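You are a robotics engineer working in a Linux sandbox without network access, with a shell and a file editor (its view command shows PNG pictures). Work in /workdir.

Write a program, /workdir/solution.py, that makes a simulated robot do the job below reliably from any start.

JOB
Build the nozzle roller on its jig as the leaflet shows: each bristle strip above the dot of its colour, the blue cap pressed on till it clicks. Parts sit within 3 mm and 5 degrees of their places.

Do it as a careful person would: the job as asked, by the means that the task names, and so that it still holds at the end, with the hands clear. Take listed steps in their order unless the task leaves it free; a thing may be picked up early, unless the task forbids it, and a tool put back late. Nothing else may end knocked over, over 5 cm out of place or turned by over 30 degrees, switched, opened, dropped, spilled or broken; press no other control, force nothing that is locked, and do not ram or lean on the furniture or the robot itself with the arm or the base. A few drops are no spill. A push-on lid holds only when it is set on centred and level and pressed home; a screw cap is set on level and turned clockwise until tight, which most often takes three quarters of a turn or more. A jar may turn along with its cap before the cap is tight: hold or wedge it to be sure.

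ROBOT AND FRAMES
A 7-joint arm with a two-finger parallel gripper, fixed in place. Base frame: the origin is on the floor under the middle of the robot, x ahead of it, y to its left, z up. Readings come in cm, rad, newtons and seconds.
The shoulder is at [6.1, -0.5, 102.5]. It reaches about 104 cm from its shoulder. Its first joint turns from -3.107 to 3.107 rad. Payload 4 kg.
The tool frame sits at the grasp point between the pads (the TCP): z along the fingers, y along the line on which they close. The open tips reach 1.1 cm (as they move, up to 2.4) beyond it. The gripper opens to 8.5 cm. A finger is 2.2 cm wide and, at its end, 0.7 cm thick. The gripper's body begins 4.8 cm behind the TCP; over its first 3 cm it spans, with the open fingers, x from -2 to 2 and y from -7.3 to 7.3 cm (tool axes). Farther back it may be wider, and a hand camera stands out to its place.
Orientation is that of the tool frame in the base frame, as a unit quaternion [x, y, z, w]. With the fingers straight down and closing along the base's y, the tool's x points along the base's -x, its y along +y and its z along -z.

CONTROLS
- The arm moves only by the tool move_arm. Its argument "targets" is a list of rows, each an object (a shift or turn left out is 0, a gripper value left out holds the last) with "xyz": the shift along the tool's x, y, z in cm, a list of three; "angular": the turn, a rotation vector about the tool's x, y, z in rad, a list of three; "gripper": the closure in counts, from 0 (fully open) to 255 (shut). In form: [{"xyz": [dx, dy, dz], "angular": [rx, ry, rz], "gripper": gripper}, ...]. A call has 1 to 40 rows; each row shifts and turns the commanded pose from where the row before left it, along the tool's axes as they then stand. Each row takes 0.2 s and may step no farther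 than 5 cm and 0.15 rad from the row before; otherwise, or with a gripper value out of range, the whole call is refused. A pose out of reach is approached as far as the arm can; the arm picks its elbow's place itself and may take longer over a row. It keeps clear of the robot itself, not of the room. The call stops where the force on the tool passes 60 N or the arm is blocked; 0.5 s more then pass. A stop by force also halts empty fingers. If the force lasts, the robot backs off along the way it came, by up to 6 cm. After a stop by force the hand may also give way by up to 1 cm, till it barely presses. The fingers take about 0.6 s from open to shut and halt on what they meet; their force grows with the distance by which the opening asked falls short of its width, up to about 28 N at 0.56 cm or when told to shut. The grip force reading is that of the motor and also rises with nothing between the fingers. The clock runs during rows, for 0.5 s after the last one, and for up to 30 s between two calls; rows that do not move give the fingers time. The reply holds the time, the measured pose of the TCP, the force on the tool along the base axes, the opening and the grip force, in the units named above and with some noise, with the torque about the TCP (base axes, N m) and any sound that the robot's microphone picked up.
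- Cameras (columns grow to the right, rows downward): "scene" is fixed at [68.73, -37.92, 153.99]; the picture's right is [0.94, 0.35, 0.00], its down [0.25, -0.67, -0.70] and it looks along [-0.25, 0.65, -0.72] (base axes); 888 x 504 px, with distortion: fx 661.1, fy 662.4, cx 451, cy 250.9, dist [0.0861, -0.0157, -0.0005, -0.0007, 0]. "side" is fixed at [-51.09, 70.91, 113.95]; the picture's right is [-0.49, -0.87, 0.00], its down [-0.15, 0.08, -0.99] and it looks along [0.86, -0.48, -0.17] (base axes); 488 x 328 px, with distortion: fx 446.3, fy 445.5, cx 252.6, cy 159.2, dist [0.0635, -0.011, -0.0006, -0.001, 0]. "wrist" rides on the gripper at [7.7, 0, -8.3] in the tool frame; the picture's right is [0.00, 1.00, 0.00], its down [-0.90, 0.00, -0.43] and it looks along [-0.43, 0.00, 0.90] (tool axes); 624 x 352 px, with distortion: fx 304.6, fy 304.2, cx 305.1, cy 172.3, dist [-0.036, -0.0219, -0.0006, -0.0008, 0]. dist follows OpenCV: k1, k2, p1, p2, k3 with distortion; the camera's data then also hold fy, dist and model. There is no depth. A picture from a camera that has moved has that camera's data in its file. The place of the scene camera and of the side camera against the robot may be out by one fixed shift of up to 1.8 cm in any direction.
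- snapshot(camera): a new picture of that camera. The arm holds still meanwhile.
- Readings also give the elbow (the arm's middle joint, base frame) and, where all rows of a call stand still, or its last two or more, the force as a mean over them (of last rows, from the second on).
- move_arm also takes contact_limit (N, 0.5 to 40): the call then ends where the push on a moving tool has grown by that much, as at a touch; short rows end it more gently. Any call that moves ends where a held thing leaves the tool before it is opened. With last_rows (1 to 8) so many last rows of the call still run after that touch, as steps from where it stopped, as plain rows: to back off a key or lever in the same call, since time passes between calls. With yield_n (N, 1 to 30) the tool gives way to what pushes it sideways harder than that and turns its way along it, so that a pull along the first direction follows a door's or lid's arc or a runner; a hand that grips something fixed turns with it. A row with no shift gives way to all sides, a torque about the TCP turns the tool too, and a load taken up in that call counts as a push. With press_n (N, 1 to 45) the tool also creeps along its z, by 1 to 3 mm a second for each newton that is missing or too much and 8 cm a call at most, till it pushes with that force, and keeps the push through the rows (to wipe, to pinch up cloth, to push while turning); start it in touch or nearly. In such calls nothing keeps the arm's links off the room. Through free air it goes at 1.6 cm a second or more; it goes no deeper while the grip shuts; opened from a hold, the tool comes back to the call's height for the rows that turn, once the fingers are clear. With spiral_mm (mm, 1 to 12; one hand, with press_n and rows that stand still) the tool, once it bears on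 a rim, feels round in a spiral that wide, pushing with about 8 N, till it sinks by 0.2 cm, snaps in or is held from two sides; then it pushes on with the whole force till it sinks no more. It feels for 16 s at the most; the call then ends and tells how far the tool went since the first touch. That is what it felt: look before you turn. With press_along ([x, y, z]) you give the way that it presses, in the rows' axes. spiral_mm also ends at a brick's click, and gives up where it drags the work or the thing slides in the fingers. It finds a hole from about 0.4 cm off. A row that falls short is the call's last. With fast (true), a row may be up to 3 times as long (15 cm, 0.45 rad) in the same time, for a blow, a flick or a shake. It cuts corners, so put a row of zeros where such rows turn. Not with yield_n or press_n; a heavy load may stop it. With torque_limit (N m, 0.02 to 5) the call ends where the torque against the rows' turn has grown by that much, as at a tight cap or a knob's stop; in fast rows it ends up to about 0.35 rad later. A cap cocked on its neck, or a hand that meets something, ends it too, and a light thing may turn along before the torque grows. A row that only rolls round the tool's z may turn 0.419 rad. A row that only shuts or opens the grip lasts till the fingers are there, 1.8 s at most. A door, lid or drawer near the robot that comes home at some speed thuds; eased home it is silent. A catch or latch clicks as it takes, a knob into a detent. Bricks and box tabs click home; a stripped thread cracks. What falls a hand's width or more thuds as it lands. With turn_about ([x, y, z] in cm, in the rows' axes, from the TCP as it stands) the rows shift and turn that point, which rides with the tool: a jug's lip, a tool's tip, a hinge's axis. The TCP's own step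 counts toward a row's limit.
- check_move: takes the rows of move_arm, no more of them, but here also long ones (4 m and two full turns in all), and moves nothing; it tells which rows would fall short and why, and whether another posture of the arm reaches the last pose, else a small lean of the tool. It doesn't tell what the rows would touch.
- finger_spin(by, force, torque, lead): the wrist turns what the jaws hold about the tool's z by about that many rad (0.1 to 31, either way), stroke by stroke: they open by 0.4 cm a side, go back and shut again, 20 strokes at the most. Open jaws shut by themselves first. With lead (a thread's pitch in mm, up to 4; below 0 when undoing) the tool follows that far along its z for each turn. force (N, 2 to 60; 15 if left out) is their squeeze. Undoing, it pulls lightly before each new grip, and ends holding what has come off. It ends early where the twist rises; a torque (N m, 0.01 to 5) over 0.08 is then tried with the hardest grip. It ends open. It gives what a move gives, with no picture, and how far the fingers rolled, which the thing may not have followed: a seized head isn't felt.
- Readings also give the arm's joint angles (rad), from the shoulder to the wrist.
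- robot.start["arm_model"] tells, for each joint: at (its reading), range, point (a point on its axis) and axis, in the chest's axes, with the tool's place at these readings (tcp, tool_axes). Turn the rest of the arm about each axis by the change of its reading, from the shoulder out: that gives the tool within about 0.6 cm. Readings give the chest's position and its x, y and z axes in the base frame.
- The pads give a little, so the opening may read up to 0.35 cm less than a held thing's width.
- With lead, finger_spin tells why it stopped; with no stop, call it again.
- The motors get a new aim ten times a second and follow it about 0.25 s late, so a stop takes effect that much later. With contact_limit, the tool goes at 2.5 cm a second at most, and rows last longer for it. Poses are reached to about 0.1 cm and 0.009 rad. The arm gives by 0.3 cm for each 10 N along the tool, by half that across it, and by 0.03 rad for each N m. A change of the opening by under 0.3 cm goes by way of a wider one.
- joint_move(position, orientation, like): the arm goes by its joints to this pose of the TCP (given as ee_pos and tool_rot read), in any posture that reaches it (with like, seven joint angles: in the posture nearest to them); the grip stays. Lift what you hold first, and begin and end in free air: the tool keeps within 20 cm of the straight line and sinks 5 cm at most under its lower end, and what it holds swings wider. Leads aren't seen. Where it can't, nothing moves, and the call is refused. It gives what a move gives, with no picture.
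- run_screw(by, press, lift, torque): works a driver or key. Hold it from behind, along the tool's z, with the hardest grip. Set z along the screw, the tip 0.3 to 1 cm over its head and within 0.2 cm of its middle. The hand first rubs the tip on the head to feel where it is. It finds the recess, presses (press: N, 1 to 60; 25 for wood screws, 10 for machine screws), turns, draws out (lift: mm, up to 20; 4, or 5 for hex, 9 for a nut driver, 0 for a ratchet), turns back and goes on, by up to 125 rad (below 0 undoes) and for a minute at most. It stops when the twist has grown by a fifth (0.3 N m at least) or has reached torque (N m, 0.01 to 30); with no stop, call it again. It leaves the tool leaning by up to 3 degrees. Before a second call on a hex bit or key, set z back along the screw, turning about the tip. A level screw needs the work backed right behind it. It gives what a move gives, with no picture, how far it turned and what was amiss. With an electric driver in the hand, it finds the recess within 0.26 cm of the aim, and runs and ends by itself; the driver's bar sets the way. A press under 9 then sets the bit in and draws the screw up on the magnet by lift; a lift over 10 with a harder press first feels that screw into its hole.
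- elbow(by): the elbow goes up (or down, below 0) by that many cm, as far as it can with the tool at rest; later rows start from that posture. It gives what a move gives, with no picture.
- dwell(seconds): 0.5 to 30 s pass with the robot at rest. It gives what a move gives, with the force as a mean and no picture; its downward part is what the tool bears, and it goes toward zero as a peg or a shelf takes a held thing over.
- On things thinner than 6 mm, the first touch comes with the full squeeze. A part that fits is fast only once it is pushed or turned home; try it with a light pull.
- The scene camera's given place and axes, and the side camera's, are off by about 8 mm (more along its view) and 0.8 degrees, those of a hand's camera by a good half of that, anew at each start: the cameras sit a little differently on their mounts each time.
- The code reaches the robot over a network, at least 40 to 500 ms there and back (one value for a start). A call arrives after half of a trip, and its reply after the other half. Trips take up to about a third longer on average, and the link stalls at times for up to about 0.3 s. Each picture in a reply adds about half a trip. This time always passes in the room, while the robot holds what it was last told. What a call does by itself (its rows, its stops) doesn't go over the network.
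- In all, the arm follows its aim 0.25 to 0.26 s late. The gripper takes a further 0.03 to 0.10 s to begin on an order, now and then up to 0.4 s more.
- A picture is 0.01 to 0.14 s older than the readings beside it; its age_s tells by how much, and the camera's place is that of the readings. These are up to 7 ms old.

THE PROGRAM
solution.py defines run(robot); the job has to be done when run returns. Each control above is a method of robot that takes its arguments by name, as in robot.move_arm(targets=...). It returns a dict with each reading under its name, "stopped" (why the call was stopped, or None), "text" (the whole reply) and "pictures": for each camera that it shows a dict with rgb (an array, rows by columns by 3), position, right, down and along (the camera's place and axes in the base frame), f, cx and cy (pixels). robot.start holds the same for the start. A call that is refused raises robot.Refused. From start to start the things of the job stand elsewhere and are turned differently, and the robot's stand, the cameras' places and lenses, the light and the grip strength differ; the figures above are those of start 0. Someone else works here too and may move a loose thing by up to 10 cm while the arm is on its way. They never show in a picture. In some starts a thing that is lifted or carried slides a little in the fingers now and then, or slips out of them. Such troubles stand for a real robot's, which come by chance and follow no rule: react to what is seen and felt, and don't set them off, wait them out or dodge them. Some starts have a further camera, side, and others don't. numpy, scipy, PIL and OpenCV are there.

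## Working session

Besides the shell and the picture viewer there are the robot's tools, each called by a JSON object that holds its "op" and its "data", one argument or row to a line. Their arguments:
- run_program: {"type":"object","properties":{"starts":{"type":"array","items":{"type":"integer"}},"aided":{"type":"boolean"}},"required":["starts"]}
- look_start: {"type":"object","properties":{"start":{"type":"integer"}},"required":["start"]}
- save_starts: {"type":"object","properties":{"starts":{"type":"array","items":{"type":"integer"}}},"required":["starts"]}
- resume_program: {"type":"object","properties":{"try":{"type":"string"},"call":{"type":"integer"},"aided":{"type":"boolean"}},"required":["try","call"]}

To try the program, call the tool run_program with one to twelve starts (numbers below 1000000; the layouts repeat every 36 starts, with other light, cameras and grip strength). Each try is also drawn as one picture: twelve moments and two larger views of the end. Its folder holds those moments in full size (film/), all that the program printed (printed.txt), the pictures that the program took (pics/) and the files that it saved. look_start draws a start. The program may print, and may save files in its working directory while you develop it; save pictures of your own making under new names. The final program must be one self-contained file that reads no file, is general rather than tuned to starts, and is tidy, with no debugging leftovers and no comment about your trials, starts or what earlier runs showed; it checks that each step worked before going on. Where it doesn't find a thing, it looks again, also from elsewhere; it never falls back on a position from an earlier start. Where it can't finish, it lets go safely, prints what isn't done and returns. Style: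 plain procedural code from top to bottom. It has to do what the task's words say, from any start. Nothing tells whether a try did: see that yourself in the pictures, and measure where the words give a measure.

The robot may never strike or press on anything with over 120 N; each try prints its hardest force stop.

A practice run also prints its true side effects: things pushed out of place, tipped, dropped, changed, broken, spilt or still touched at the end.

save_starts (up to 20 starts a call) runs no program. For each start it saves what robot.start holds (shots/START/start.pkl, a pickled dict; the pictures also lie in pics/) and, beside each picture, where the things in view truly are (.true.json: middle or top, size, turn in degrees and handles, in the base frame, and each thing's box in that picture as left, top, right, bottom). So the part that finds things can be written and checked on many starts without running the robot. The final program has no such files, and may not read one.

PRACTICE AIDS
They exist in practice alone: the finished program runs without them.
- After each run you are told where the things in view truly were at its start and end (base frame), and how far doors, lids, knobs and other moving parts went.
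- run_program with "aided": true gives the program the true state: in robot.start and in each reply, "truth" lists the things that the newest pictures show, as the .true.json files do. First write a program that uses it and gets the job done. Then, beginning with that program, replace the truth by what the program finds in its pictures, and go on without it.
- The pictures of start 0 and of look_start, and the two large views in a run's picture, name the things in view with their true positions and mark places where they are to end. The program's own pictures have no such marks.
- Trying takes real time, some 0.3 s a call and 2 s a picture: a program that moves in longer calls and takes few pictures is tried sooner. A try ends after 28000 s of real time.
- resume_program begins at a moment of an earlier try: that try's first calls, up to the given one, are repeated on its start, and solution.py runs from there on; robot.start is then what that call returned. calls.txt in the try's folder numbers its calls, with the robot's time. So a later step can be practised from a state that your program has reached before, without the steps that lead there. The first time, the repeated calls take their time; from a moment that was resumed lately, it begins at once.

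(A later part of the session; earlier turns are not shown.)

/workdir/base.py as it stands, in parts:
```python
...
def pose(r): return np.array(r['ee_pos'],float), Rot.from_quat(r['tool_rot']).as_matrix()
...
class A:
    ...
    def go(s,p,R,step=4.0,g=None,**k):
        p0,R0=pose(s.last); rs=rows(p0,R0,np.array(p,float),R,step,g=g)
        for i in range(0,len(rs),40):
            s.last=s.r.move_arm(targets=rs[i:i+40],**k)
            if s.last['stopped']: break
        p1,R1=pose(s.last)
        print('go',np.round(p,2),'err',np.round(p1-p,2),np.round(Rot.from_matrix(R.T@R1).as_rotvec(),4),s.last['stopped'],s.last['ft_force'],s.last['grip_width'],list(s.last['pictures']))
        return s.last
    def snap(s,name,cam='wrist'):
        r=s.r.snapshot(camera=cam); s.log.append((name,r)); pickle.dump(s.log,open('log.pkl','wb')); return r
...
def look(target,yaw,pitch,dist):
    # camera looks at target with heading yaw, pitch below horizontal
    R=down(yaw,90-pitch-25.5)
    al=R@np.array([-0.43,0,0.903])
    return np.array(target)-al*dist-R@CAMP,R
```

{"op": "run_program", "data": {
  "starts": [0],
  "aided": true
}}

```text
start 0: the program ran to its end; ended at 21 s after 13 calls; force stops 0; side effects: none; picture: runs/004_start0/film.png
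truly, at the start (base frame, cm): yellow bristle strip middle [41.4, 23.7, 78.5], turned -45.0 degrees; green bristle strip middle [48.4, 30.8, 78.5], turned -45.0 degrees; yellow bristle strip middle [52.0, 34.3, 78.5], turned -45.0 degrees; green bristle strip middle [44.9, 27.2, 78.5], turned -45.0 degrees; red thread guard middle [35.7, 21.4, 72.4], turned 20.0 degrees; white toothed pulley middle [65.2, 30.9, 72.6], turned -9.0 degrees; sealed bearing middle [60.8, 33.3, 72.4], turned -138.0 degrees; blue bearing cap middle [57.5, 5.7, 72.9], turned -56.0 degrees
truly, at the end (base frame, cm): yellow bristle strip middle [41.4, 23.7, 78.5], turned -45.0 degrees; green bristle strip middle [48.4, 30.8, 78.5], turned -45.0 degrees; yellow bristle strip middle [52.0, 34.3, 78.5], turned -45.0 degrees; green bristle strip middle [44.9, 27.2, 78.5], turned -45.0 degrees; red thread guard middle [35.7, 21.4, 72.4], turned 20.0 degrees; white toothed pulley middle [65.2, 30.9, 72.6], turned -9.0 degrees; sealed bearing middle [60.8, 33.3, 72.4], turned -138.0 degrees; blue bearing cap middle [57.5, 5.7, 72.9], turned -56.0 degrees; leaflet middle [73.6, 37.2, 86.8], turned -45.0 degrees
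truly, parts that move: way bar (green end pushed in: it drives in; red: o slides from -5 (shut) to 5 (open) mm: -5 at the start, -5 to -5 on the way, -5 at the end; electric cross screwdriver shaft turns from 0 (shut) to 360 (open) degrees: 0 at the start, 0 to 0 on the way, 0 at the end
go [ 53.17  22.17 106.27] err [-0.07 -0.29  0.08] [-0.0004  0.003  -0.    ] None [0.1, -0.2, 0.4] 8.51 []
t: 3.4
ee_pos: [53.1, 21.88, 106.35]
tool_rot: [-0.379, 0.915, -0.052, -0.126]
ft_force: [0.1, -0.2, 0.4]
moment: [-0.03, -0.01, -0.02]
grip_width: 8.51
grasp_force: 0.1
joint angles: [0.609, 0.75, 0.363, 0.749, -0.127, 1.922, -2.695]
elbow: [30.12, 16.2, 133.16]
joints allow a turn about the tool's z of: [0.524, -6.109]
chest position: [-0.01, 0.01, 102.47]
chest axes: [[1.0, 0.0, 0.0], [0.0, 1.0, 0.0], [0.0, 0.0, 1.0]]
taken dict_keys(['stopped', 'text', 'taken', 'truth', 'pictures'])
[ 60.64405988  25.14405988 100.93989521]
go [ 60.64  25.14 100.94] err [-0.    0.31 -0.14] [ 0.0038 -0.0016  0.004 ] None [-0.1, -0.2, 0.4] 8.51 []
[ 58.31605767  36.95805767 101.57781772]
go [ 58.32  36.96 101.58] err [-0.13  0.07  0.21] [ 0.0013  0.0003 -0.0018] None [0.2, 0.1, 0.3] 8.51 []
[ 72.45805767  22.81605767 101.57781772]
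go [ 72.46  22.82 101.58] err [ 0.27 -0.17 -0.2 ] [-0.0029 -0.0015 -0.0034] None [-0.1, 1.0, -0.5] 8.51 []
[58.31605767 36.95805767 95.        ]
go [58.32 36.96 95.  ] err [-0.02  0.06 -0.08] [-0.0029 -0.0015 -0.0034] None [-0.5, 1.0, 0.2] 8.51 []
[72.45805767 22.81605767 95.        ]
go [72.46 22.82 95.  ] err [-0.11 -0.02  0.14] [ 0.0038 -0.0016  0.004 ] None [0.0, 0.1, 0.7] 8.51 []
```

```bash
cd /workdir; ls -R runs/004_start0; cat runs/004_start0/calls.txt; python3 - <<'E'
import pickle,numpy as np,cv2,glob
from PIL import Image
f=glob.glob('/workdir/runs/004_start0/**/log.pkl',recursive=True)[0]
L=pickle.load(open(f,'rb'))
for n,r in L:
    for c,p in r['pictures'].items():
        Image.fromarray(cv2.resize(p['rgb'],None,fx=2.5,fy=2.5,interpolation=cv2.INTER_CUBIC)).save(f'/workdir/v/{n}.png')
        print(n,{k:v for k,v in p.items() if k!='rgb'})
print(L[0][1]['truth'])
E
```

```text
runs/004_start0:
calls.txt
film
film.png
log.pkl
pics
printed.txt
solution.py

runs/004_start0/film:
00_0s.png
01_0s.png
02_5s.png
03_5s.png
04_5s.png
05_10s.png
06_10s.png
07_17s.png
08_17s.png
09_17s.png
10_21s.png
11_21s.png

runs/004_start0/pics:
000_scene.json
000_scene.png
000_side.json
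000_side.png
000_wrist.json
000_wrist.png
002_wrist.json
002_wrist.png
003_scene.json
003_scene.png
005_wrist.json
005_wrist.png
008_wrist.json
008_wrist.png
010_wrist.json
010_wrist.png
013_wrist.json
013_wrist.png
015_wrist.json
015_wrist.png
1 3.4 s move_arm
2 3.8 s snapshot
3 4.5 s snapshot
4 7.7 s move_arm
5 8.1 s snapshot
6 9.8 s move_arm
7 10.3 s snapshot
8 12.8 s move_arm
9 13.2 s snapshot
10 16.4 s move_arm
11 16.8 s snapshot
12 19.9 s move_arm
13 20.3 s snapshot
over {'position': array([ 49.43,  18.27, 116.39]), 'right': array([-0.7066,  0.7076, -0.0008]), 'down': array([0.6972, 0.6964, 0.1704]), 'along': array([ 0.1212,  0.1198, -0.9854]), 'f': 304.6, 'cx': 305.1, 'cy': 172.3, 'fy': 304.2, 'dist': array([-0.036 , -0.0219, -0.0006, -0.0008,  0.    ]), 'model': 'radial', 'age_s': 0.133}
scene {'position': array([ 68.73, -37.92, 153.99]), 'right': array([0.9351, 0.3544, 0.    ]), 'down': array([ 0.2547, -0.672 , -0.6953]), 'along': array([-0.2464,  0.6502, -0.7187]), 'f': 661.1, 'cx': 451.0, 'cy': 250.9, 'fy': 662.4, 'dist': array([ 0.0861, -0.0157, -0.0005, -0.0007,  0.    ]), 'model': 'radial', 'age_s': 0.117}
leaf0 {'position': array([ 52.91,  17.84, 103.76]), 'right': array([-0.7042,  0.71  , -0.0009]), 'down': array([0.3858, 0.3836, 0.839 ]), 'along': array([ 0.5961,  0.5905, -0.544 ]), 'f': 304.6, 'cx': 305.1, 'cy': 172.3, 'fy': 304.2, 'dist': array([-0.036 , -0.0219, -0.0006, -0.0008,  0.    ]), 'model': 'radial', 'age_s': 0.137}
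leaf1 {'position': array([ 50.48,  29.34, 104.73]), 'right': array([-7.092e-01,  7.050e-01, -3.000e-04]), 'down': array([0.3829, 0.3856, 0.8395]), 'along': array([ 0.5918,  0.5953, -0.5434]), 'f': 304.6, 'cx': 305.1, 'cy': 172.3, 'fy': 304.2, 'dist': array([-0.036 , -0.0219, -0.0006, -0.0008,  0.    ]), 'model': 'radial', 'age_s': 0.122}
leaf2 {'position': array([ 65.02,  15.01, 104.37]), 'right': array([-7.092e-01,  7.050e-01,  1.000e-04]), 'down': array([0.3833, 0.3856, 0.8393]), 'along': array([ 0.5917,  0.5953, -0.5437]), 'f': 304.6, 'cx': 305.1, 'cy': 172.3, 'fy': 304.2, 'dist': array([-0.036 , -0.0219, -0.0006, -0.0008,  0.    ]), 'model': 'radial', 'age_s': 0.122}
leaf3 {'position': array([50.61, 29.31, 97.91]), 'right': array([-7.091e-01,  7.051e-01,  1.000e-04]), 'down': array([0.3833, 0.3854, 0.8395]), 'along': array([ 0.5919,  0.5952, -0.5434]), 'f': 304.6, 'cx': 305.1, 'cy': 172.3, 'fy': 304.2, 'dist': array([-0.036 , -0.0219, -0.0006, -0.0008,  0.    ]), 'model': 'radial', 'age_s': 0.124}
leaf4 {'position': array([64.59, 15.21, 98.17]), 'right': array([-0.7026,  0.7116, -0.0022]), 'down': array([0.386 , 0.3836, 0.839 ]), 'along': array([ 0.5978,  0.5885, -0.5442]), 'f': 304.6, 'cx': 305.1, 'cy': 172.3, 'fy': 304.2, 'dist': array([-0.036 , -0.0219, -0.0006, -0.0008,  0.    ]), 'model': 'radial', 'age_s': 0.132}
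[{'name': 'yellow bristle strip', 'centre': [41.4, 23.7, 78.5], 'size': [2.3, 0.9, 11.9], 'yaw': -45.0, 'tilt': 0, 'foot_top_z': [72.6, 84.5]}, {'name': 'green bristle strip', 'centre': [48.4, 30.8, 78.5], 'size': [2.3, 0.9, 11.9], 'yaw': -45.0, 'tilt': 0, 'foot_top_z': [72.6, 84.5]}, {'name': 'yellow bristle strip', 'centre': [52.0, 34.3, 78.5], 'size': [2.3, 0.9, 11.9], 'yaw': -45.0, 'tilt': 0, 'foot_top_z': [72.6, 84.5]}, {'name': 'green bristle strip', 'centre': [44.9, 27.2, 78.5], 'size': [2.3, 0.9, 11.9], 'yaw': -45.0, 'tilt': 0, 'foot_top_z': [72.6, 84.5]}, {'name': 'red thread guard', 'centre': [35.7, 21.4, 72.4], 'size': [4.2, 4.0, 0.9], 'yaw': 20.0, 'tilt': 0, 'foot_top_z': [72.0, 72.9]}, {'name': 'white toothed pulley', 'centre': [65.2, 30.9, 72.6], 'size': [2.9, 2.8, 1.2], 'yaw': -9.0, 'tilt': 0, 'foot_top_z': [72.0, 73.2]}, {'name': 'sealed bearing', 'centre': [60.8, 33.3, 72.4], 'size': [2.2, 2.1, 0.8], 'yaw': -138.0, 'tilt': 0, 'foot_top_z': [72.0, 72.8]}, {'name': 'blue bearing cap', 'centre': [57.5, 5.7, 72.9], 'size': [3.1, 3.1, 1.8], 'yaw': -56.0, 'tilt': 0, 'foot_top_z': [72.0, 73.8]}, {'name': 'leaflet', 'centre': [73.6, 37.2, 86.8], 'size': [42.0, 11.5, 29.6], 'yaw': -45.0, 'tilt': 0, 'foot_top_z': [72.0, 101.6]}, {'name': 'red scrap tray', 'centre': [33.8, 38.0, 73.2], 'size': [11.0, 25.5, 2.4], 'yaw': -45.0, 'tilt': 0, 'foot_top_z': [72.0, 74.4]}, {'name': 'electric cross screwdriver', 'centre': [38.1, 57.9, 87.9], 'size': [4.2, 4.2, 13.4], 'yaw': -45.0, 'tilt': 0, 'foot_top_z': [81.2, 94.6]}]
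```

View /workdir/v/leaf0.png

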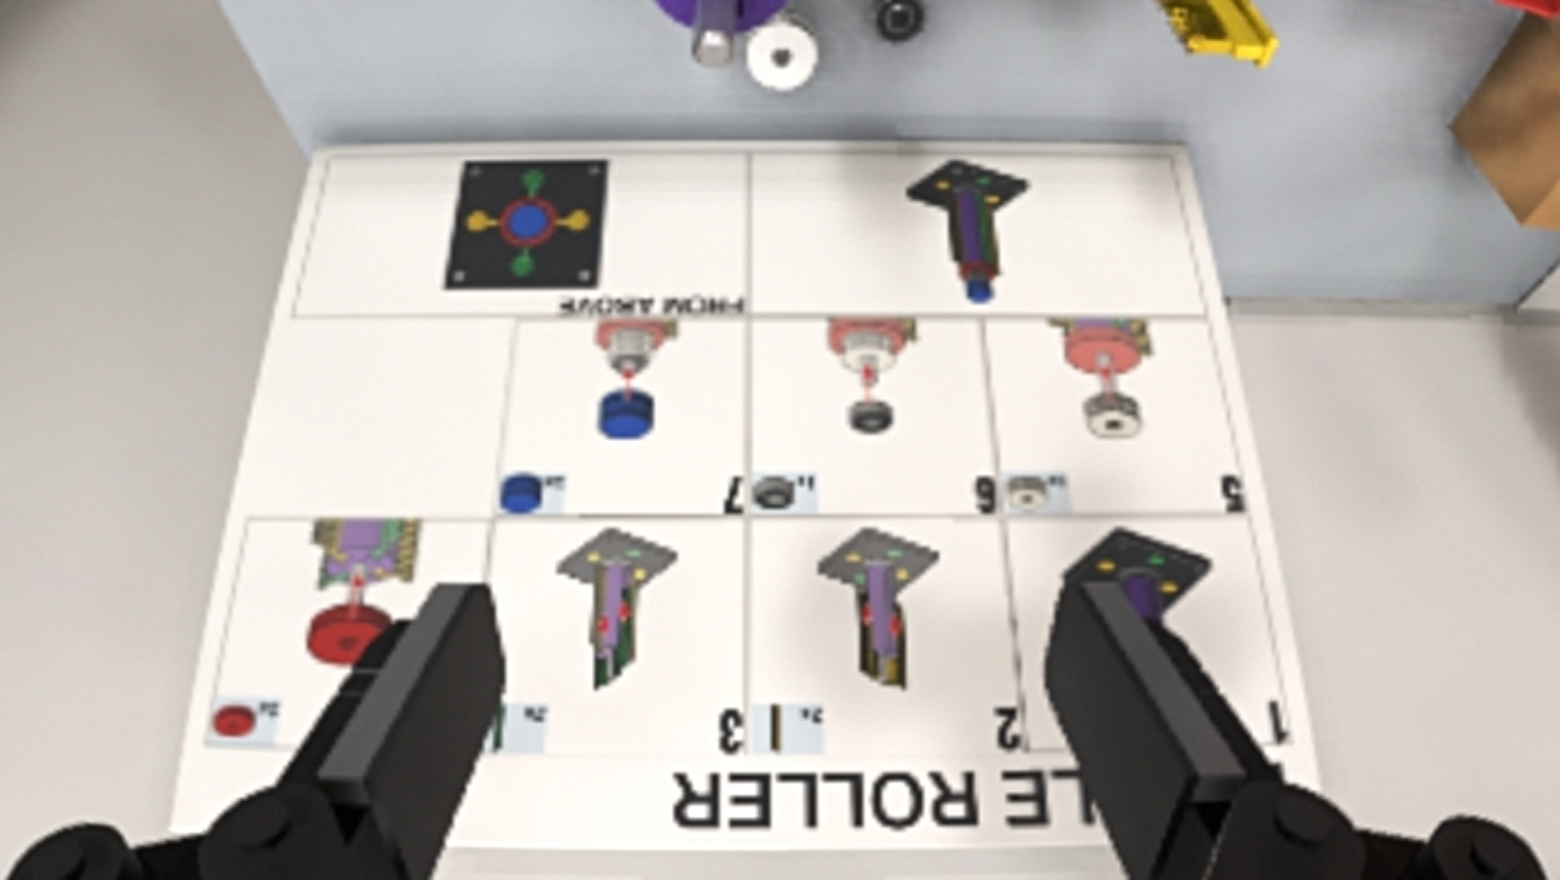

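View /workdir/v/over.png

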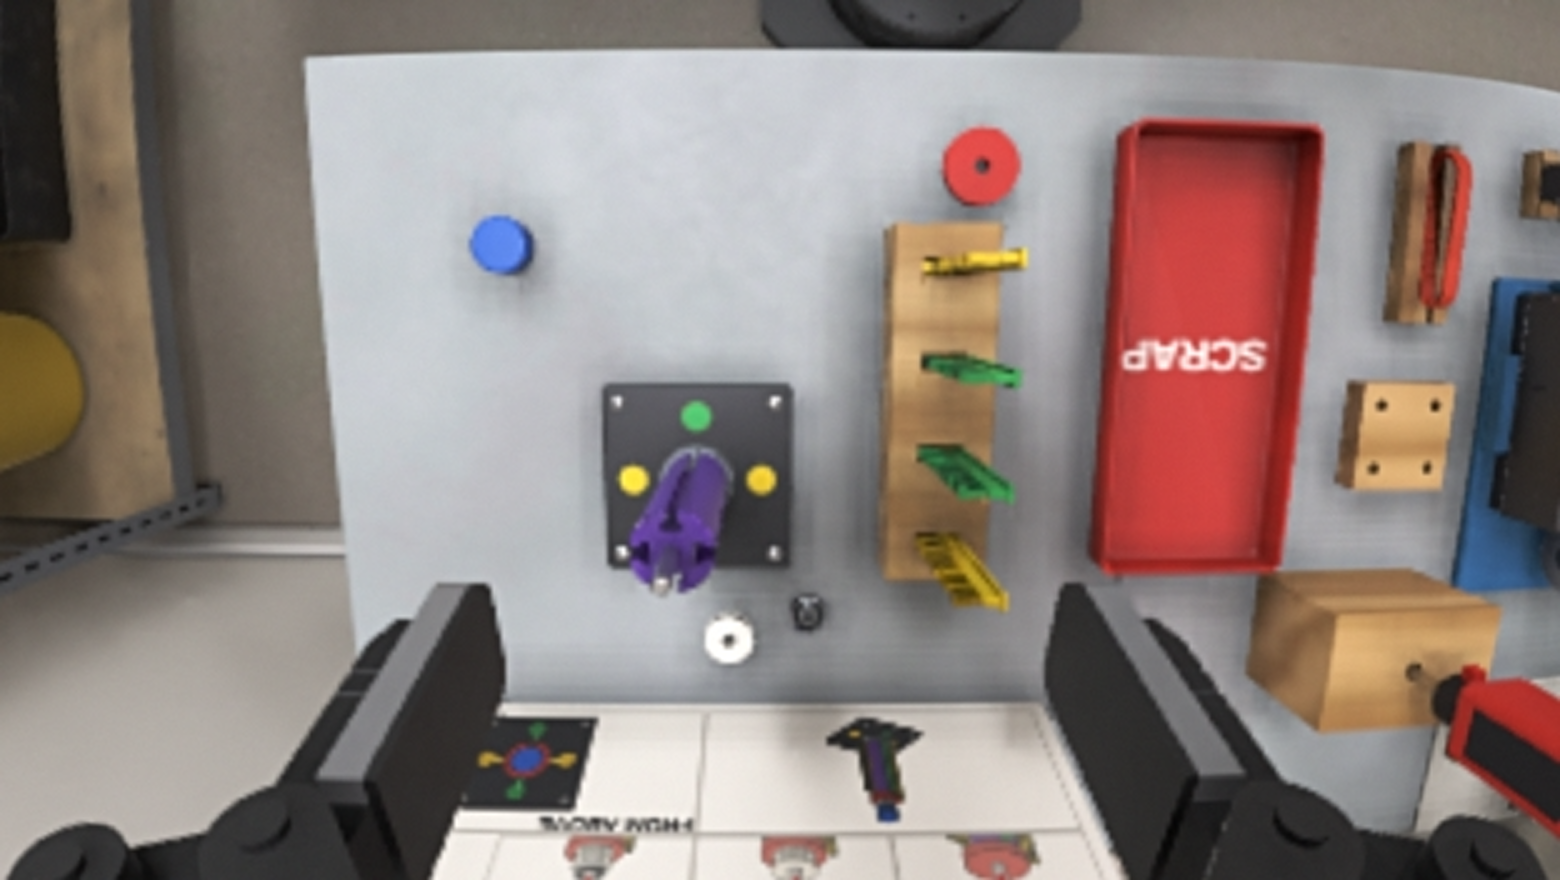

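```bash
cd /workdir; python3 - <<'E'
from PIL import Image
ims=[Image.open(f'v/leaf{k}.png').rotate(180).crop((280,0,1280,880)) for k in (1,2,3,4)]
W=Image.new('RGB',(2000,1760))
for i,m in enumerate(ims): W.paste(m,((i%2)*1000,(i//2)*880))
W.save('v/leafs.png')
E
```

```text
(no output)
```

View /workdir/v/leafs.png

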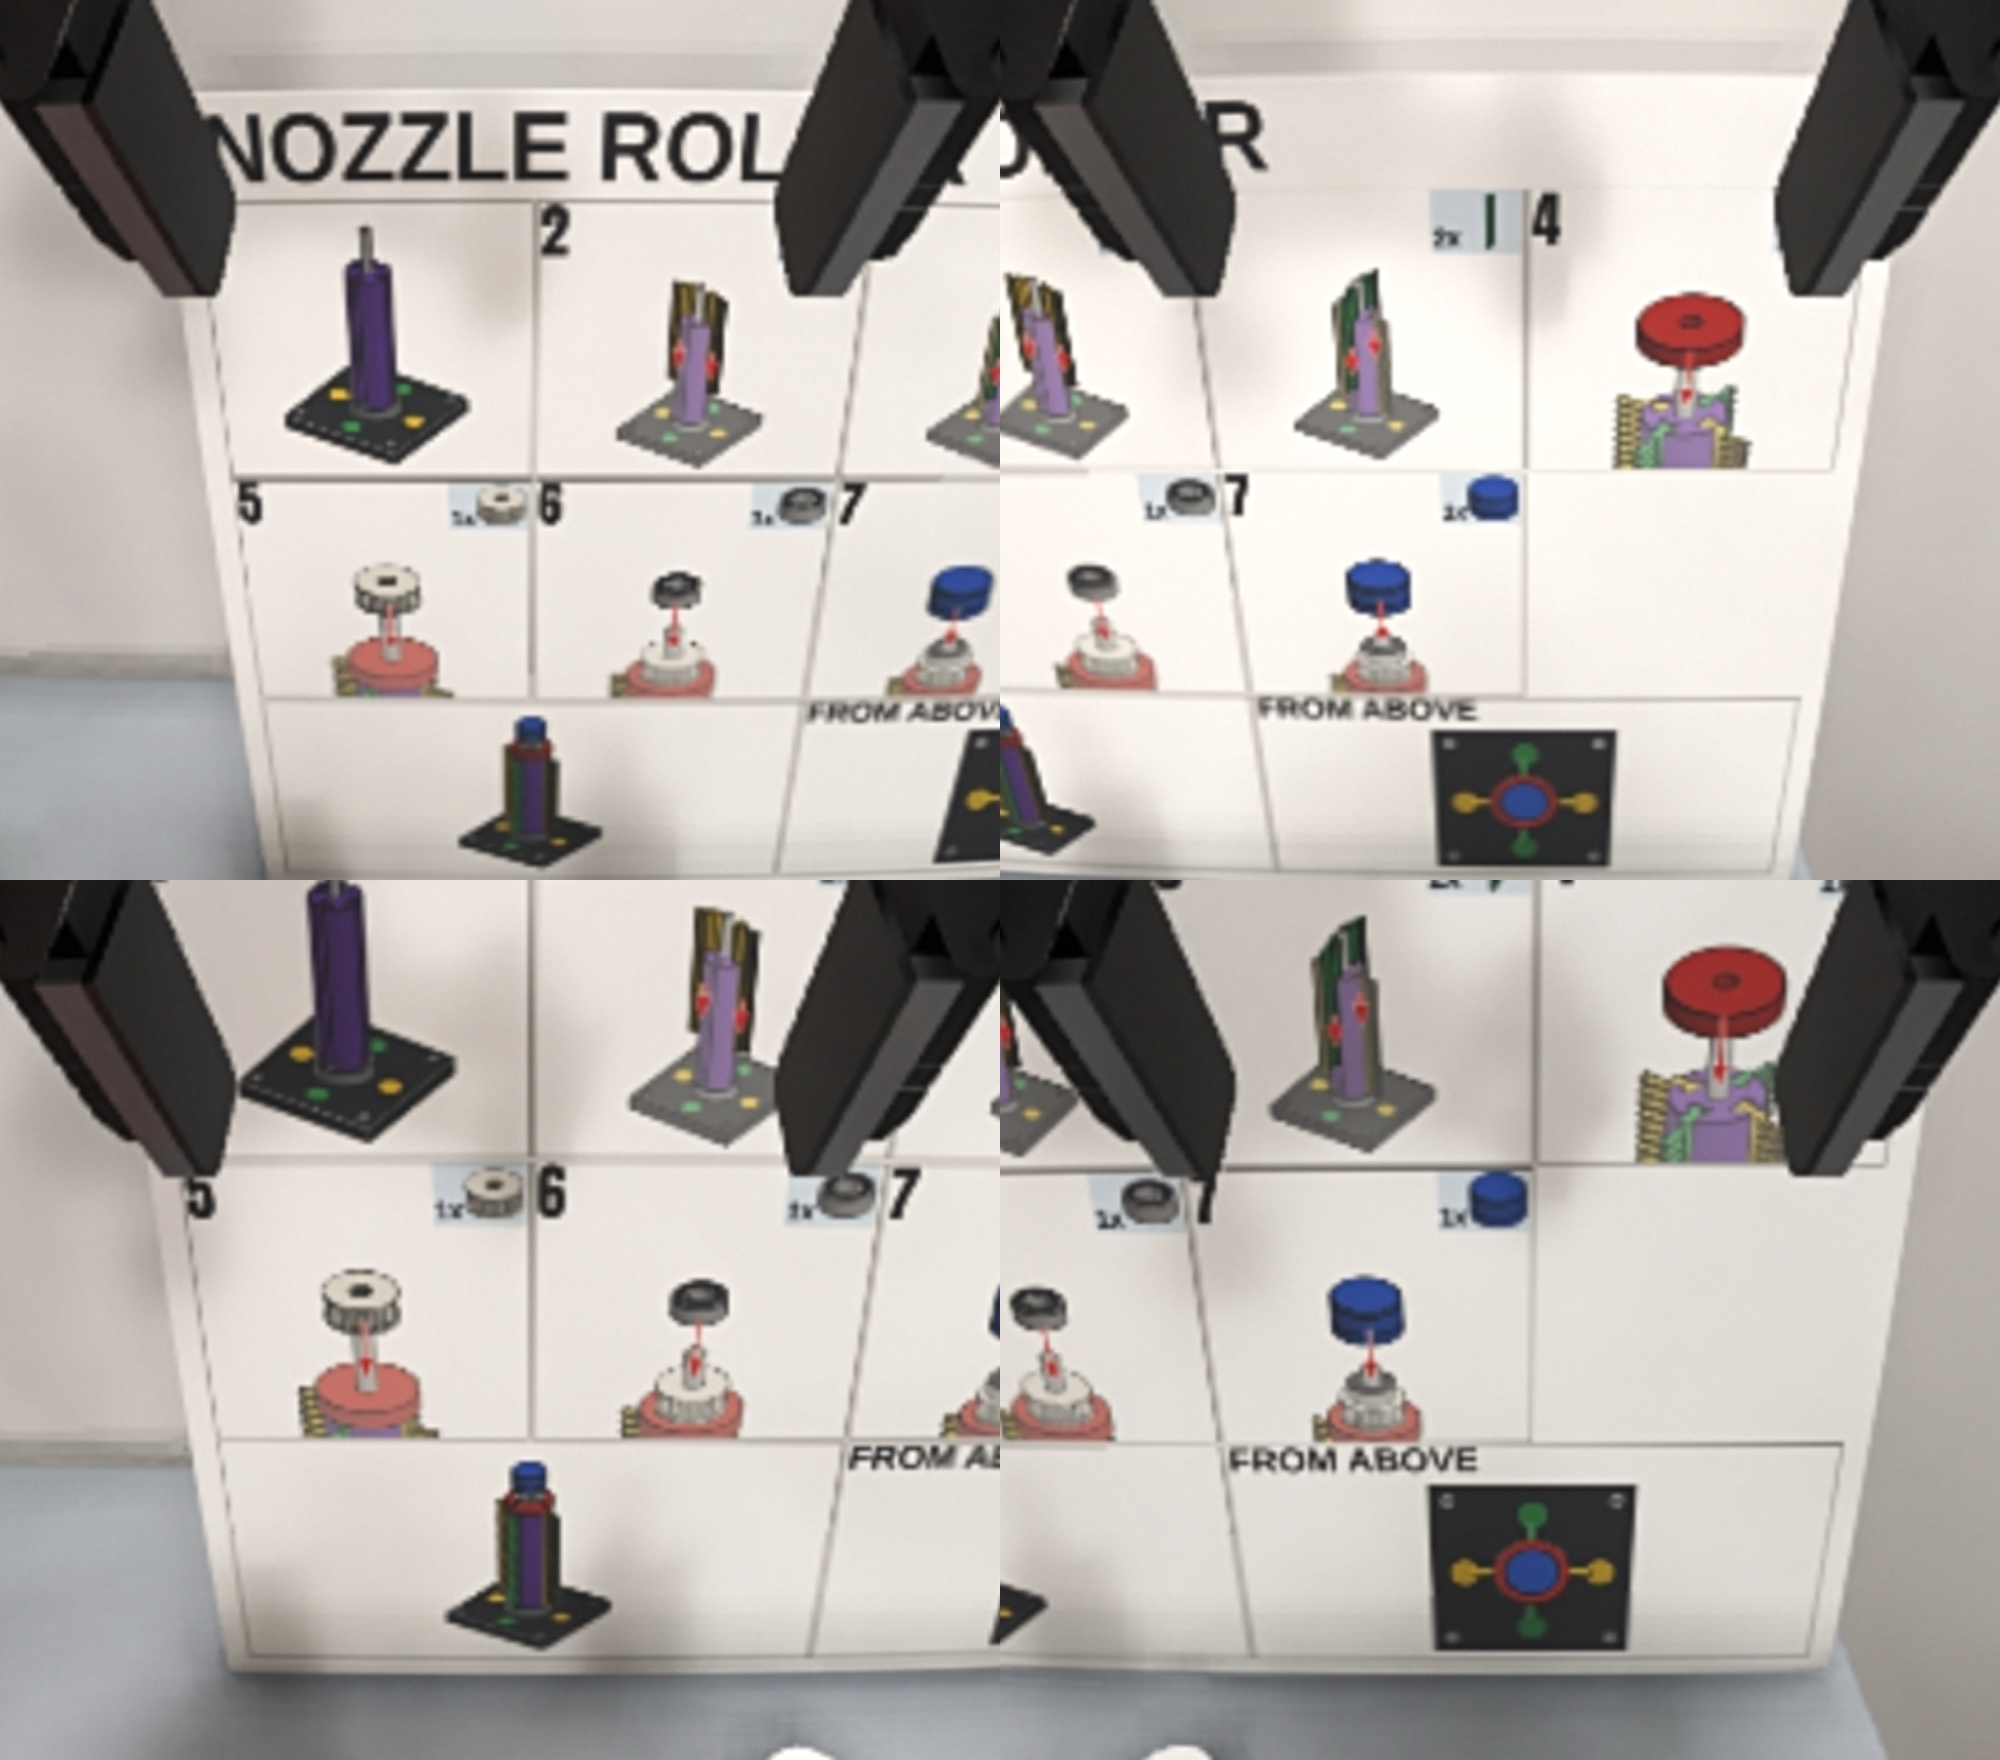

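```bash
cd /workdir; cat > cam.py <<'E'
import pickle,numpy as np,cv2,glob
from PIL import Image
def K(c): return np.array([[c['f'],0,c['cx']],[0,c['fy'],c['cy']],[0,0,1]])
def ray(c,u,v):
    x,y=cv2.undistortPoints(np.array([[[u,v]]],float),K(c),np.array(c['dist'],float))[0,0]
    return x*np.array(c['right'])+y*np.array(c['down'])+np.array(c['along'])
def onz(c,u,v,z):
    r=ray(c,u,v); return c['position']+r*(z-c['position'][2])/r[2]
def proj(c,P):
    P=np.atleast_2d(P)-c['position']; q=P@np.array([c['right'],c['down'],c['along']]).T
    return cv2.projectPoints(q,np.zeros(3),np.zeros(3),K(c),np.array(c['dist'],float))[0][:,0]
def crop(c,P,half,scale):
    u,v=np.round(proj(c,P)[0]).astype(int)
    im=cv2.copyMakeBorder(c['rgb'],300,300,300,300,cv2.BORDER_CONSTANT)[v+300-half:v+300+half,u+300-half:u+300+half]
    return cv2.resize(im,None,fx=scale,fy=scale,interpolation=cv2.INTER_CUBIC)
def grid(ims,n):
    ims=list(ims)
    while len(ims)%n: ims.append(ims[0]*0)
    return np.vstack([np.hstack(ims[i:i+n]) for i in range(0,len(ims),n)])
def save(im,n): Image.fromarray(im).save('/workdir/v/'+n+'.png')
E
python3 - <<'E'
from cam import *
L=pickle.load(open('runs/004_start0/log.pkl','rb'))
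c=L[0][1]['pictures']['wrist']
for n,(u,v,z) in dict(y1=(633,480,73),y2=(762,480,73),g=(696,416,73),cap=(501,244,73.5),red=(982,165,72.9),top=(673,552,85.5)).items(): print(n,onz(c,u/2.5-.3,v/2.5-.3,z))
E
cat > e2.py <<'E'
def run(robot):
    a=A(robot)
    J=np.array([59.7,23.1,85.5])
    def view(name,t,yaw,pitch,dist):
        p,R=look(t,yaw,pitch,dist); a.go(p,R); 
        print(a.last['joint angles'])
        a.snap(name); a.log[-1][1]['pose']=pose(a.last)
    view('t45',J,45,75,19)
    for i in range(3):
        r=robot.move_arm(targets=[{}]); print('zero',r['ee_pos'],r['tool_rot'],r['t'])
    for i in range(6):
        r=robot.move_arm(targets=[{'xyz':[0,0.05,0]}]); print('small',r['ee_pos'],r['tool_rot'],r['t'])
    for i in range(6):
        r=robot.move_arm(targets=[{'xyz':[0,-0.05,0]}]); print('small-',r['ee_pos'],r['tool_rot'],r['t'])
    a.last=r
    view('t45b',J,45,90,17)
    view('o45',J,45,45,19)
    view('t135',J,135,90,17)
    view('o135',J,135,55,17)
    view('t225',J,225,90,17)
    view('t315',J,315,90,17)
    view('o315',J,315,60,17)
    S=np.array([41.4,23.7,84.5])
    view('s315',S+[0,0,6],315,80,17)
    view('s315',S,315,88,15)
    view('s225',S,225,88,15)
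    view('s135',S,135,88,15)
    view('s135o',S,135,60,15)
    view('s45',S,45,88,15)
    view('s45o',S-[0,0,3],45,50,19)
    view('g45',np.array([44.9,27.2,84.5]),45,88,15)
    for n,t in [('red',[35.7,21.4,72.9]),('cap',[57.5,5.7,73.8])]:
        view(n,np.array(t),45,75,27)
    view('cap2',np.array([57.5,5.7,73.8]),45,65,15)
    view('up',np.array([57.5,5.7,73.8]),45,65,35)
    view('pul',np.array([63,32,73]),135,80,31)
    pickle.dump(a.log,open('log.pkl','wb'))
E
cat base.py e2.py > solution.py
```

```text
y1 [62.20683086 20.18048901 73.        ]
y2 [56.86839465 25.51993648 73.        ]
g [56.87355695 20.15172609 73.        ]
cap [57.50037075  5.81614075 73.5       ]
red [35.7184607 21.5406646 72.9      ]
top [59.61389545 22.98043858 85.5       ]
```

{"op": "run_program", "data": {
  "starts": [0],
  "aided": true
}}

```text
start 0: the program ran to its end; ended at 87 s after 57 calls; force stops 0; side effects: none; picture: runs/005_start0/film.png
truly, at the start (base frame, cm): yellow bristle strip middle [41.4, 23.7, 78.5], turned -45.0 degrees; green bristle strip middle [48.4, 30.8, 78.5], turned -45.0 degrees; yellow bristle strip middle [52.0, 34.3, 78.5], turned -45.0 degrees; green bristle strip middle [44.9, 27.2, 78.5], turned -45.0 degrees; red thread guard middle [35.7, 21.4, 72.4], turned 20.0 degrees; white toothed pulley middle [65.2, 30.9, 72.6], turned -9.0 degrees; sealed bearing middle [60.8, 33.3, 72.4], turned -138.0 degrees; blue bearing cap middle [57.5, 5.7, 72.9], turned -56.0 degrees
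truly, at the end (base frame, cm): yellow bristle strip middle [41.4, 23.7, 78.5], turned -45.0 degrees; green bristle strip middle [48.4, 30.8, 78.5], turned -45.0 degrees; yellow bristle strip middle [52.0, 34.3, 78.5], turned -45.0 degrees; green bristle strip middle [44.9, 27.2, 78.5], turned -45.0 degrees; red thread guard middle [35.7, 21.4, 72.4], turned 20.0 degrees; white toothed pulley middle [65.2, 30.9, 72.6], turned -9.0 degrees; sealed bearing middle [60.8, 33.3, 72.4], turned -138.0 degrees; blue bearing cap middle [54.0, -2.1, 72.9], turned -66.0 degrees; leaflet middle [73.6, 37.2, 86.8], turned -45.0 degrees; electric cross screwdriver middle [38.1, 57.9, 87.9], turned -45.0 degrees; red scrap tray middle [33.8, 38.0, 73.2], turned -45.0 degrees; way bar (green end pushed in: it drives in; red: o middle [38.4, 58.3, 82.8], slid to -0.5 (shut -0.5, open 0.5); electric cross screwdriver shaft middle [38.1, 57.9, 77.5], turned to 0.0 degrees (shut 0.0, open 360.0)
truly, parts that move: way bar (green end pushed in: it drives in; red: o slides from -5 (shut) to 5 (open) mm: -5 at the start, -5 to -5 on the way, -5 at the end; electric cross screwdriver shaft turns from 0 (shut) to 360 (open) degrees: 0 at the start, 0 to 0 on the way, 0 at the end
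253, 0.82, -0.14, 1.021, -0.049, 1.375, -1.121]
go [57.3 20.7 91.7] err [-0.01  0.19  0.16] [0.0007 0.0052 0.0024] None [-0.1, 0.8, 0.6] 8.51 []
[-0.171, 0.567, -0.644, 1.778, 0.284, 0.49, 0.234]
go [62.1 20.7 91.7] err [ 0.12 -0.19 -0.12] [ 0.001  -0.0001 -0.0002] None [0.5, 0.8, -0.4] 8.51 []
[-0.098, 1.182, -1.075, 0.709, 0.52, 1.689, 1.819]
go [59.58 23.22 92.56] err [0.04 0.13 0.04] [0.0029 0.0016 0.003 ] None [-0.3, -0.7, 0.2] 8.51 []
[0.045, 0.909, -0.932, 1.155, 0.777, 1.4, 1.45]
go [43.   22.1  97.19] err [-0.15  0.13 -0.08] [-0.0003 -0.0079  0.0037] None [0.4, 0.8, 0.0] 8.51 []
[-0.311, 0.738, -1.215, 1.573, 0.436, 1.286, 1.429]
go [43.69 21.41 88.81] err [ 0.03 -0.02 -0.06] [ 0.0028  0.0083 -0.0086] None [0.0, -0.4, 0.4] 8.51 []
[-0.358, 0.942, -1.161, 1.625, 0.468, 1.155, 1.531]
go [39.11 21.41 88.81] err [-0.03 -0.11  0.01] [-0.0028 -0.0011  0.0056] None [-0.2, -0.9, -0.1] 8.51 []
[0.066, 0.281, -0.49, 2.3, 0.134, 0.199, 0.138]
go [39.11 25.99 88.81] err [-0.09  0.05 -0.11] [ 0.0032 -0.0016  0.0017] None [0.4, -0.3, -0.4] 8.51 []
[1.445, 0.572, 0.712, 1.878, 0.063, 0.822, -1.646]
go [40.81 24.29 89.83] err [0.07 0.1  0.04] [-0.0047  0.0047 -0.003 ] None [-0.6, 0.3, 0.5] 8.51 []
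[0.871, 0.475, 0.447, 1.798, -0.326, 0.965, -1.052]
go [43.69 25.99 88.81] err [ 0.04 -0.1   0.12] [-0.0028 -0.0011  0.0056] None [1.2, 0.0, -0.1] 8.51 []
[1.047, 0.911, 0.85, 1.279, -0.452, 1.585, -2.58]
go [39.51 21.81 89.96] err [0.04 0.02 0.13] [-0.0097  0.0019 -0.0062] None [-0.5, 0.0, -0.3] 8.51 []
[1.227, 0.349, 0.909, 2.145, -0.667, 0.646, -2.215]
go [47.19 29.49 88.81] err [ 0.16 -0.15 -0.02] [ 0.0074 -0.0053  0.0077] None [1.2, 0.0, -0.6] 8.51 []
[0.984, 1.011, 0.838, 1.037, -0.497, 1.703, -2.641]
go [35.05 20.75 89.42] err [-0.02 -0.2   0.16] [-0.0085 -0.0004 -0.0006] None [-0.2, 0.0, -0.2] 8.51 []
[1.279, 0.565, 0.953, 1.885, -0.429, 1.131, -2.496]
go [56.85  5.05 90.32] err [-0.29  0.62 -0.17] [ 0.0022 -0.0002  0.0003] None [0.4, 0.1, 0.3] 8.51 []
[0.618, 0.82, 0.864, 1.351, -0.461, 1.342, -2.121]
go [58.42  6.62 79.03] err [ 0.1  -0.01 -0.22] [ 0.0028  0.0054 -0.0005] None [0.4, -0.5, -0.6] 8.51 []
[0.534, 0.906, 0.721, 1.541, -0.67, 0.963, -1.962]
go [52.45  0.65 97.17] err [-0.05 -0.37  0.31] [-0.0041 -0.0039 -0.0005] None [-0.2, -0.8, -0.1] 8.51 []
[0.578, 0.539, 0.909, 1.562, -0.436, 1.264, -1.955]
go [63.11 31.89 93.48] err [ 0.25  0.26 -0.15] [-0.0004  0.0012 -0.0001] None [0.3, -0.4, -0.7] 8.51 []
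[0.824, 0.929, 0.522, 0.853, -0.152, 1.354, -1.265]
```

```bash
cd /workdir; head -22 runs/005_start0/printed.txt | cut -c1-110; python3 - <<'E'
from cam import *
L=dict(pickle.load(open('runs/005_start0/log.pkl','rb')))
print(L.keys())
for k,r in L.items(): print(k,[t['centre'] for t in r['truth'] if 'cap' in t['name']],end='; ')
J=np.array([59.55,22.85,85.5])
save(grid([crop(L[k]['pictures']['wrist'],J,65,4) for k in ['t45','t45b','o45','t135','o135','t225','t315','o315']],4),'a')
E
```

```text
go [60.51 23.91 94.29] err [-0.13 -0.41  0.1 ] [-0.     -0.001   0.0046] None [0.1, -0.2, 0.4] 8.51 []
[0.559, 0.916, 0.354, 0.78, -0.197, 1.641, -2.672]
zero [60.33, 23.62, 94.32] [-0.379, 0.921, -0.035, -0.084] 6.3
zero [60.32, 23.61, 94.31] [-0.379, 0.921, -0.035, -0.084] 7.4
zero [60.32, 23.61, 94.31] [-0.379, 0.921, -0.035, -0.084] 8.5
small [60.38, 23.72, 94.31] [-0.379, 0.921, -0.035, -0.084] 9.6
small [60.34, 23.84, 94.33] [-0.38, 0.921, -0.035, -0.084] 10.8
small [60.4, 23.96, 94.33] [-0.379, 0.921, -0.035, -0.084] 11.9
small [60.3, 23.92, 94.29] [-0.38, 0.921, -0.036, -0.084] 13.1
small [60.32, 23.92, 94.3] [-0.379, 0.921, -0.035, -0.084] 14.2
small [60.22, 24.1, 94.32] [-0.38, 0.921, -0.035, -0.084] 15.4
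small- [60.37, 24.02, 94.39] [-0.379, 0.921, -0.035, -0.084] 16.5
small- [60.33, 24.04, 94.29] [-0.379, 0.921, -0.035, -0.084] 17.6
small- [60.29, 23.92, 94.28] [-0.379, 0.921, -0.035, -0.084] 18.7
small- [60.3, 23.93, 94.29] [-0.379, 0.921, -0.035, -0.084] 19.8
small- [60.4, 23.93, 94.3] [-0.379, 0.921, -0.035, -0.084] 21.0
small- [60.41, 23.83, 94.27] [-0.379, 0.921, -0.035, -0.084] 22.2
go [62.1 25.5 91.7] err [-0.66 -0.66  0.99] [ 0.0036 -0.1003 -0.0031] None [0.5, -0.4, 0.7] 8.51 []
[0.483, 1.218, 0.113, 0.197, 0.017, 2.053, -2.773]
go [57.3  20.7  93.69] err [-0.08  0.05  0.04] [-0.0029 -0.0001 -0.0015] None [0.3, -0.3, -0.6] 8.51 []
[0.407, 0.48, 0.168, 1.662, -0.372, 0.74, -2.379]
go [57.3 25.5 91.7] err [ 0.05 -0.08 -0.07] [-0.0015  0.0024  0.0057] None [0.6, -0.1, -1.0] 8.51 []
dict_keys(['t45', 't45b', 'o45', 't135', 'o135', 't225', 't315', 'o315', 's315', 's225', 's135', 's135o', 's45', 's45o', 'g45', 'red', 'cap', 'cap2', 'up', 'pul'])
t45 [[57.5, 5.7, 72.9]]; t45b [[57.5, 5.7, 72.9]]; o45 [[57.5, 5.7, 72.9]]; t135 [[57.5, 5.7, 72.9]]; o135 [[57.5, 5.7, 72.9]]; t225 [[57.5, 5.7, 72.9]]; t315 [[57.5, 5.7, 72.9]]; o315 [[57.5, 5.7, 72.9]]; s315 [[57.5, 5.7, 72.9]]; s225 [[57.5, 5.7, 72.9]]; s135 [[57.5, 5.7, 72.9]]; s135o [[57.5, 5.7, 72.9]]; s45 [[57.5, 5.7, 72.9]]; s45o [[57.5, 5.7, 72.9]]; g45 [[57.5, 5.7, 72.9]]; red [[57.5, 5.7, 72.9]]; cap [[57.5, 5.7, 72.9]]; cap2 [[54.0, -2.1, 72.9]]; up [[54.0, -2.1, 72.9]]; pul [[54.0, -2.1, 72.9]]; 
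```

View /workdir/v/a.png

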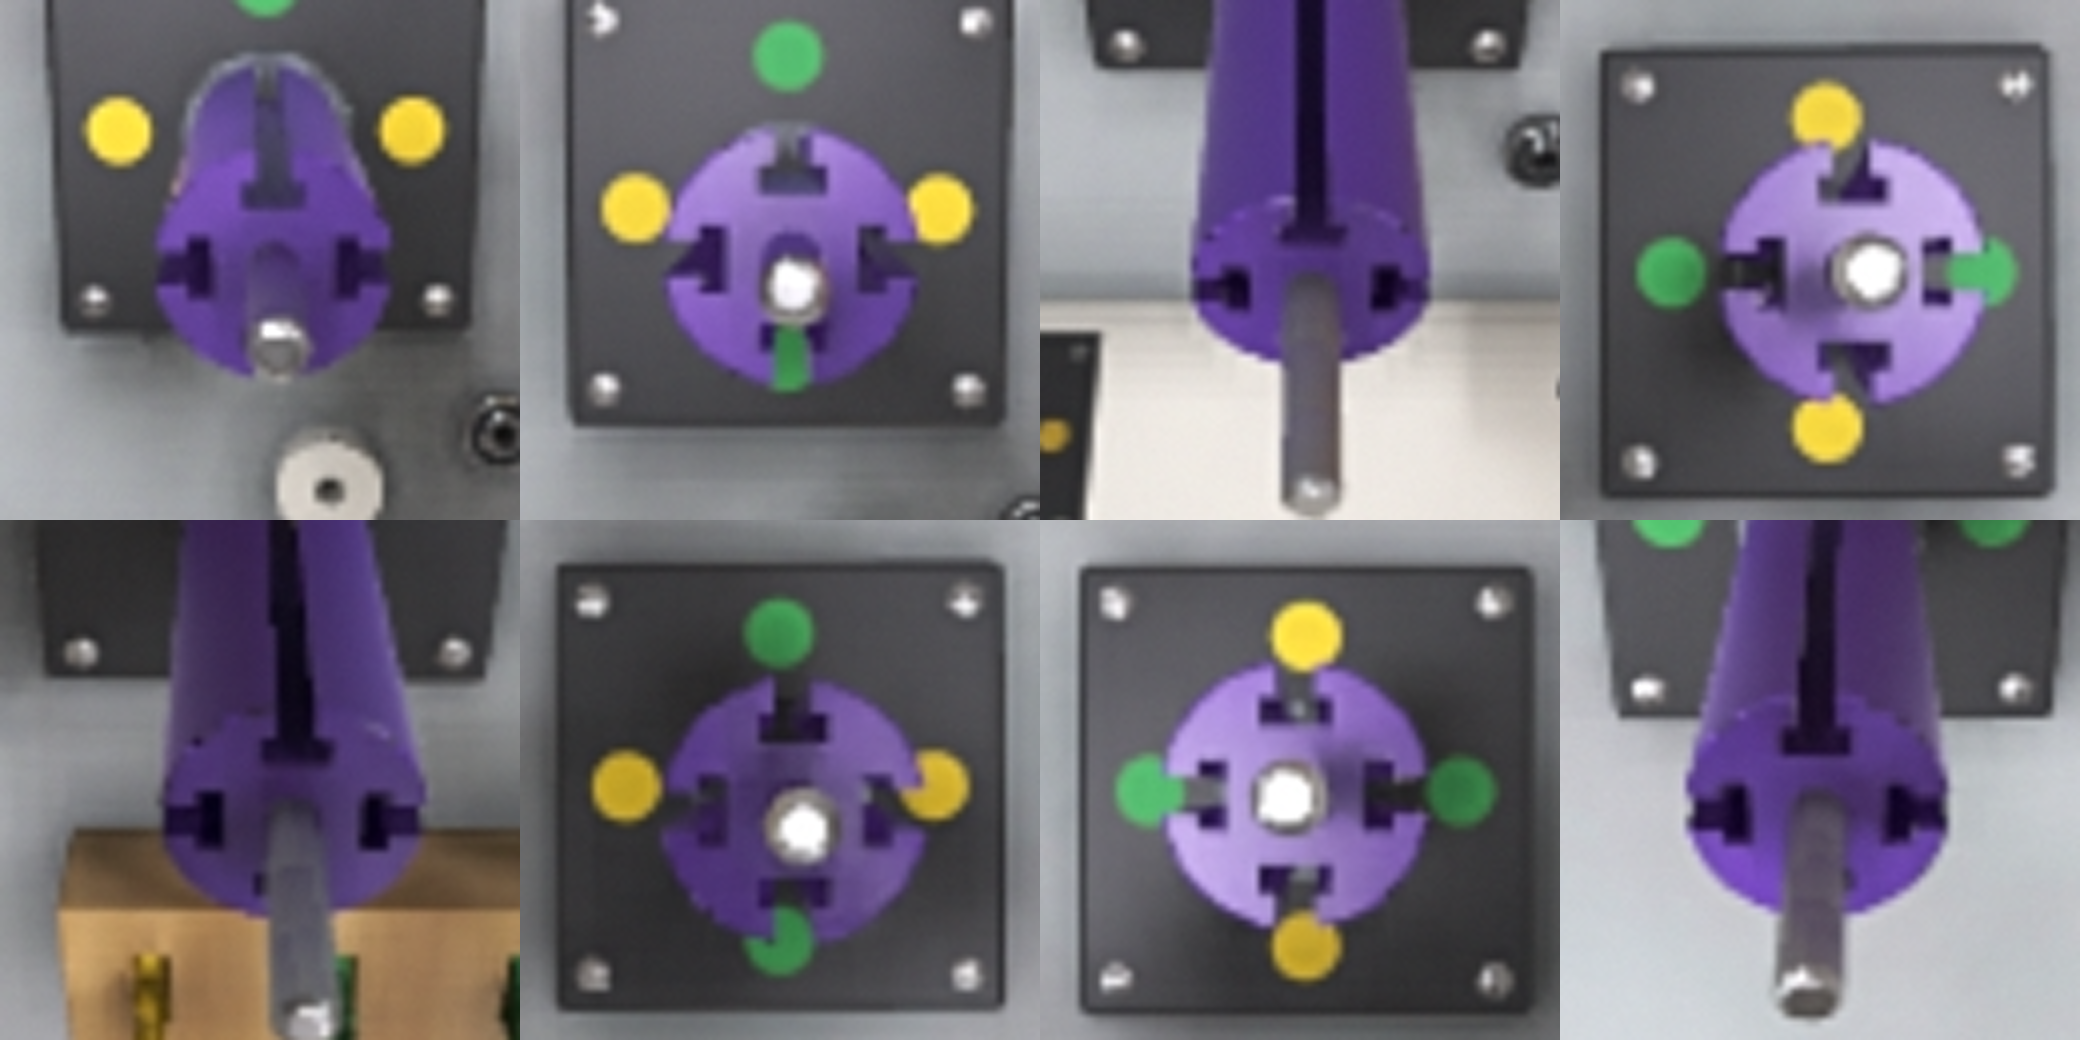

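```bash
cd /workdir; python3 - <<'E'
from cam import *
L=dict(pickle.load(open('runs/005_start0/log.pkl','rb')))
S=np.array([41.4,23.7,84.0])
P=lambda k:L[k]['pictures']['wrist']
ims=[crop(P(k),S,50,5) for k in ['s315','s225','s135','s135o','s45','s45o']]
ims.append(crop(P('g45'),[44.9,27.2,84],50,5))
ims.append(crop(P('pul'),[63,32,72.8],50,5))
save(grid(ims,4),'a')
E
```

```text
(no output)
```

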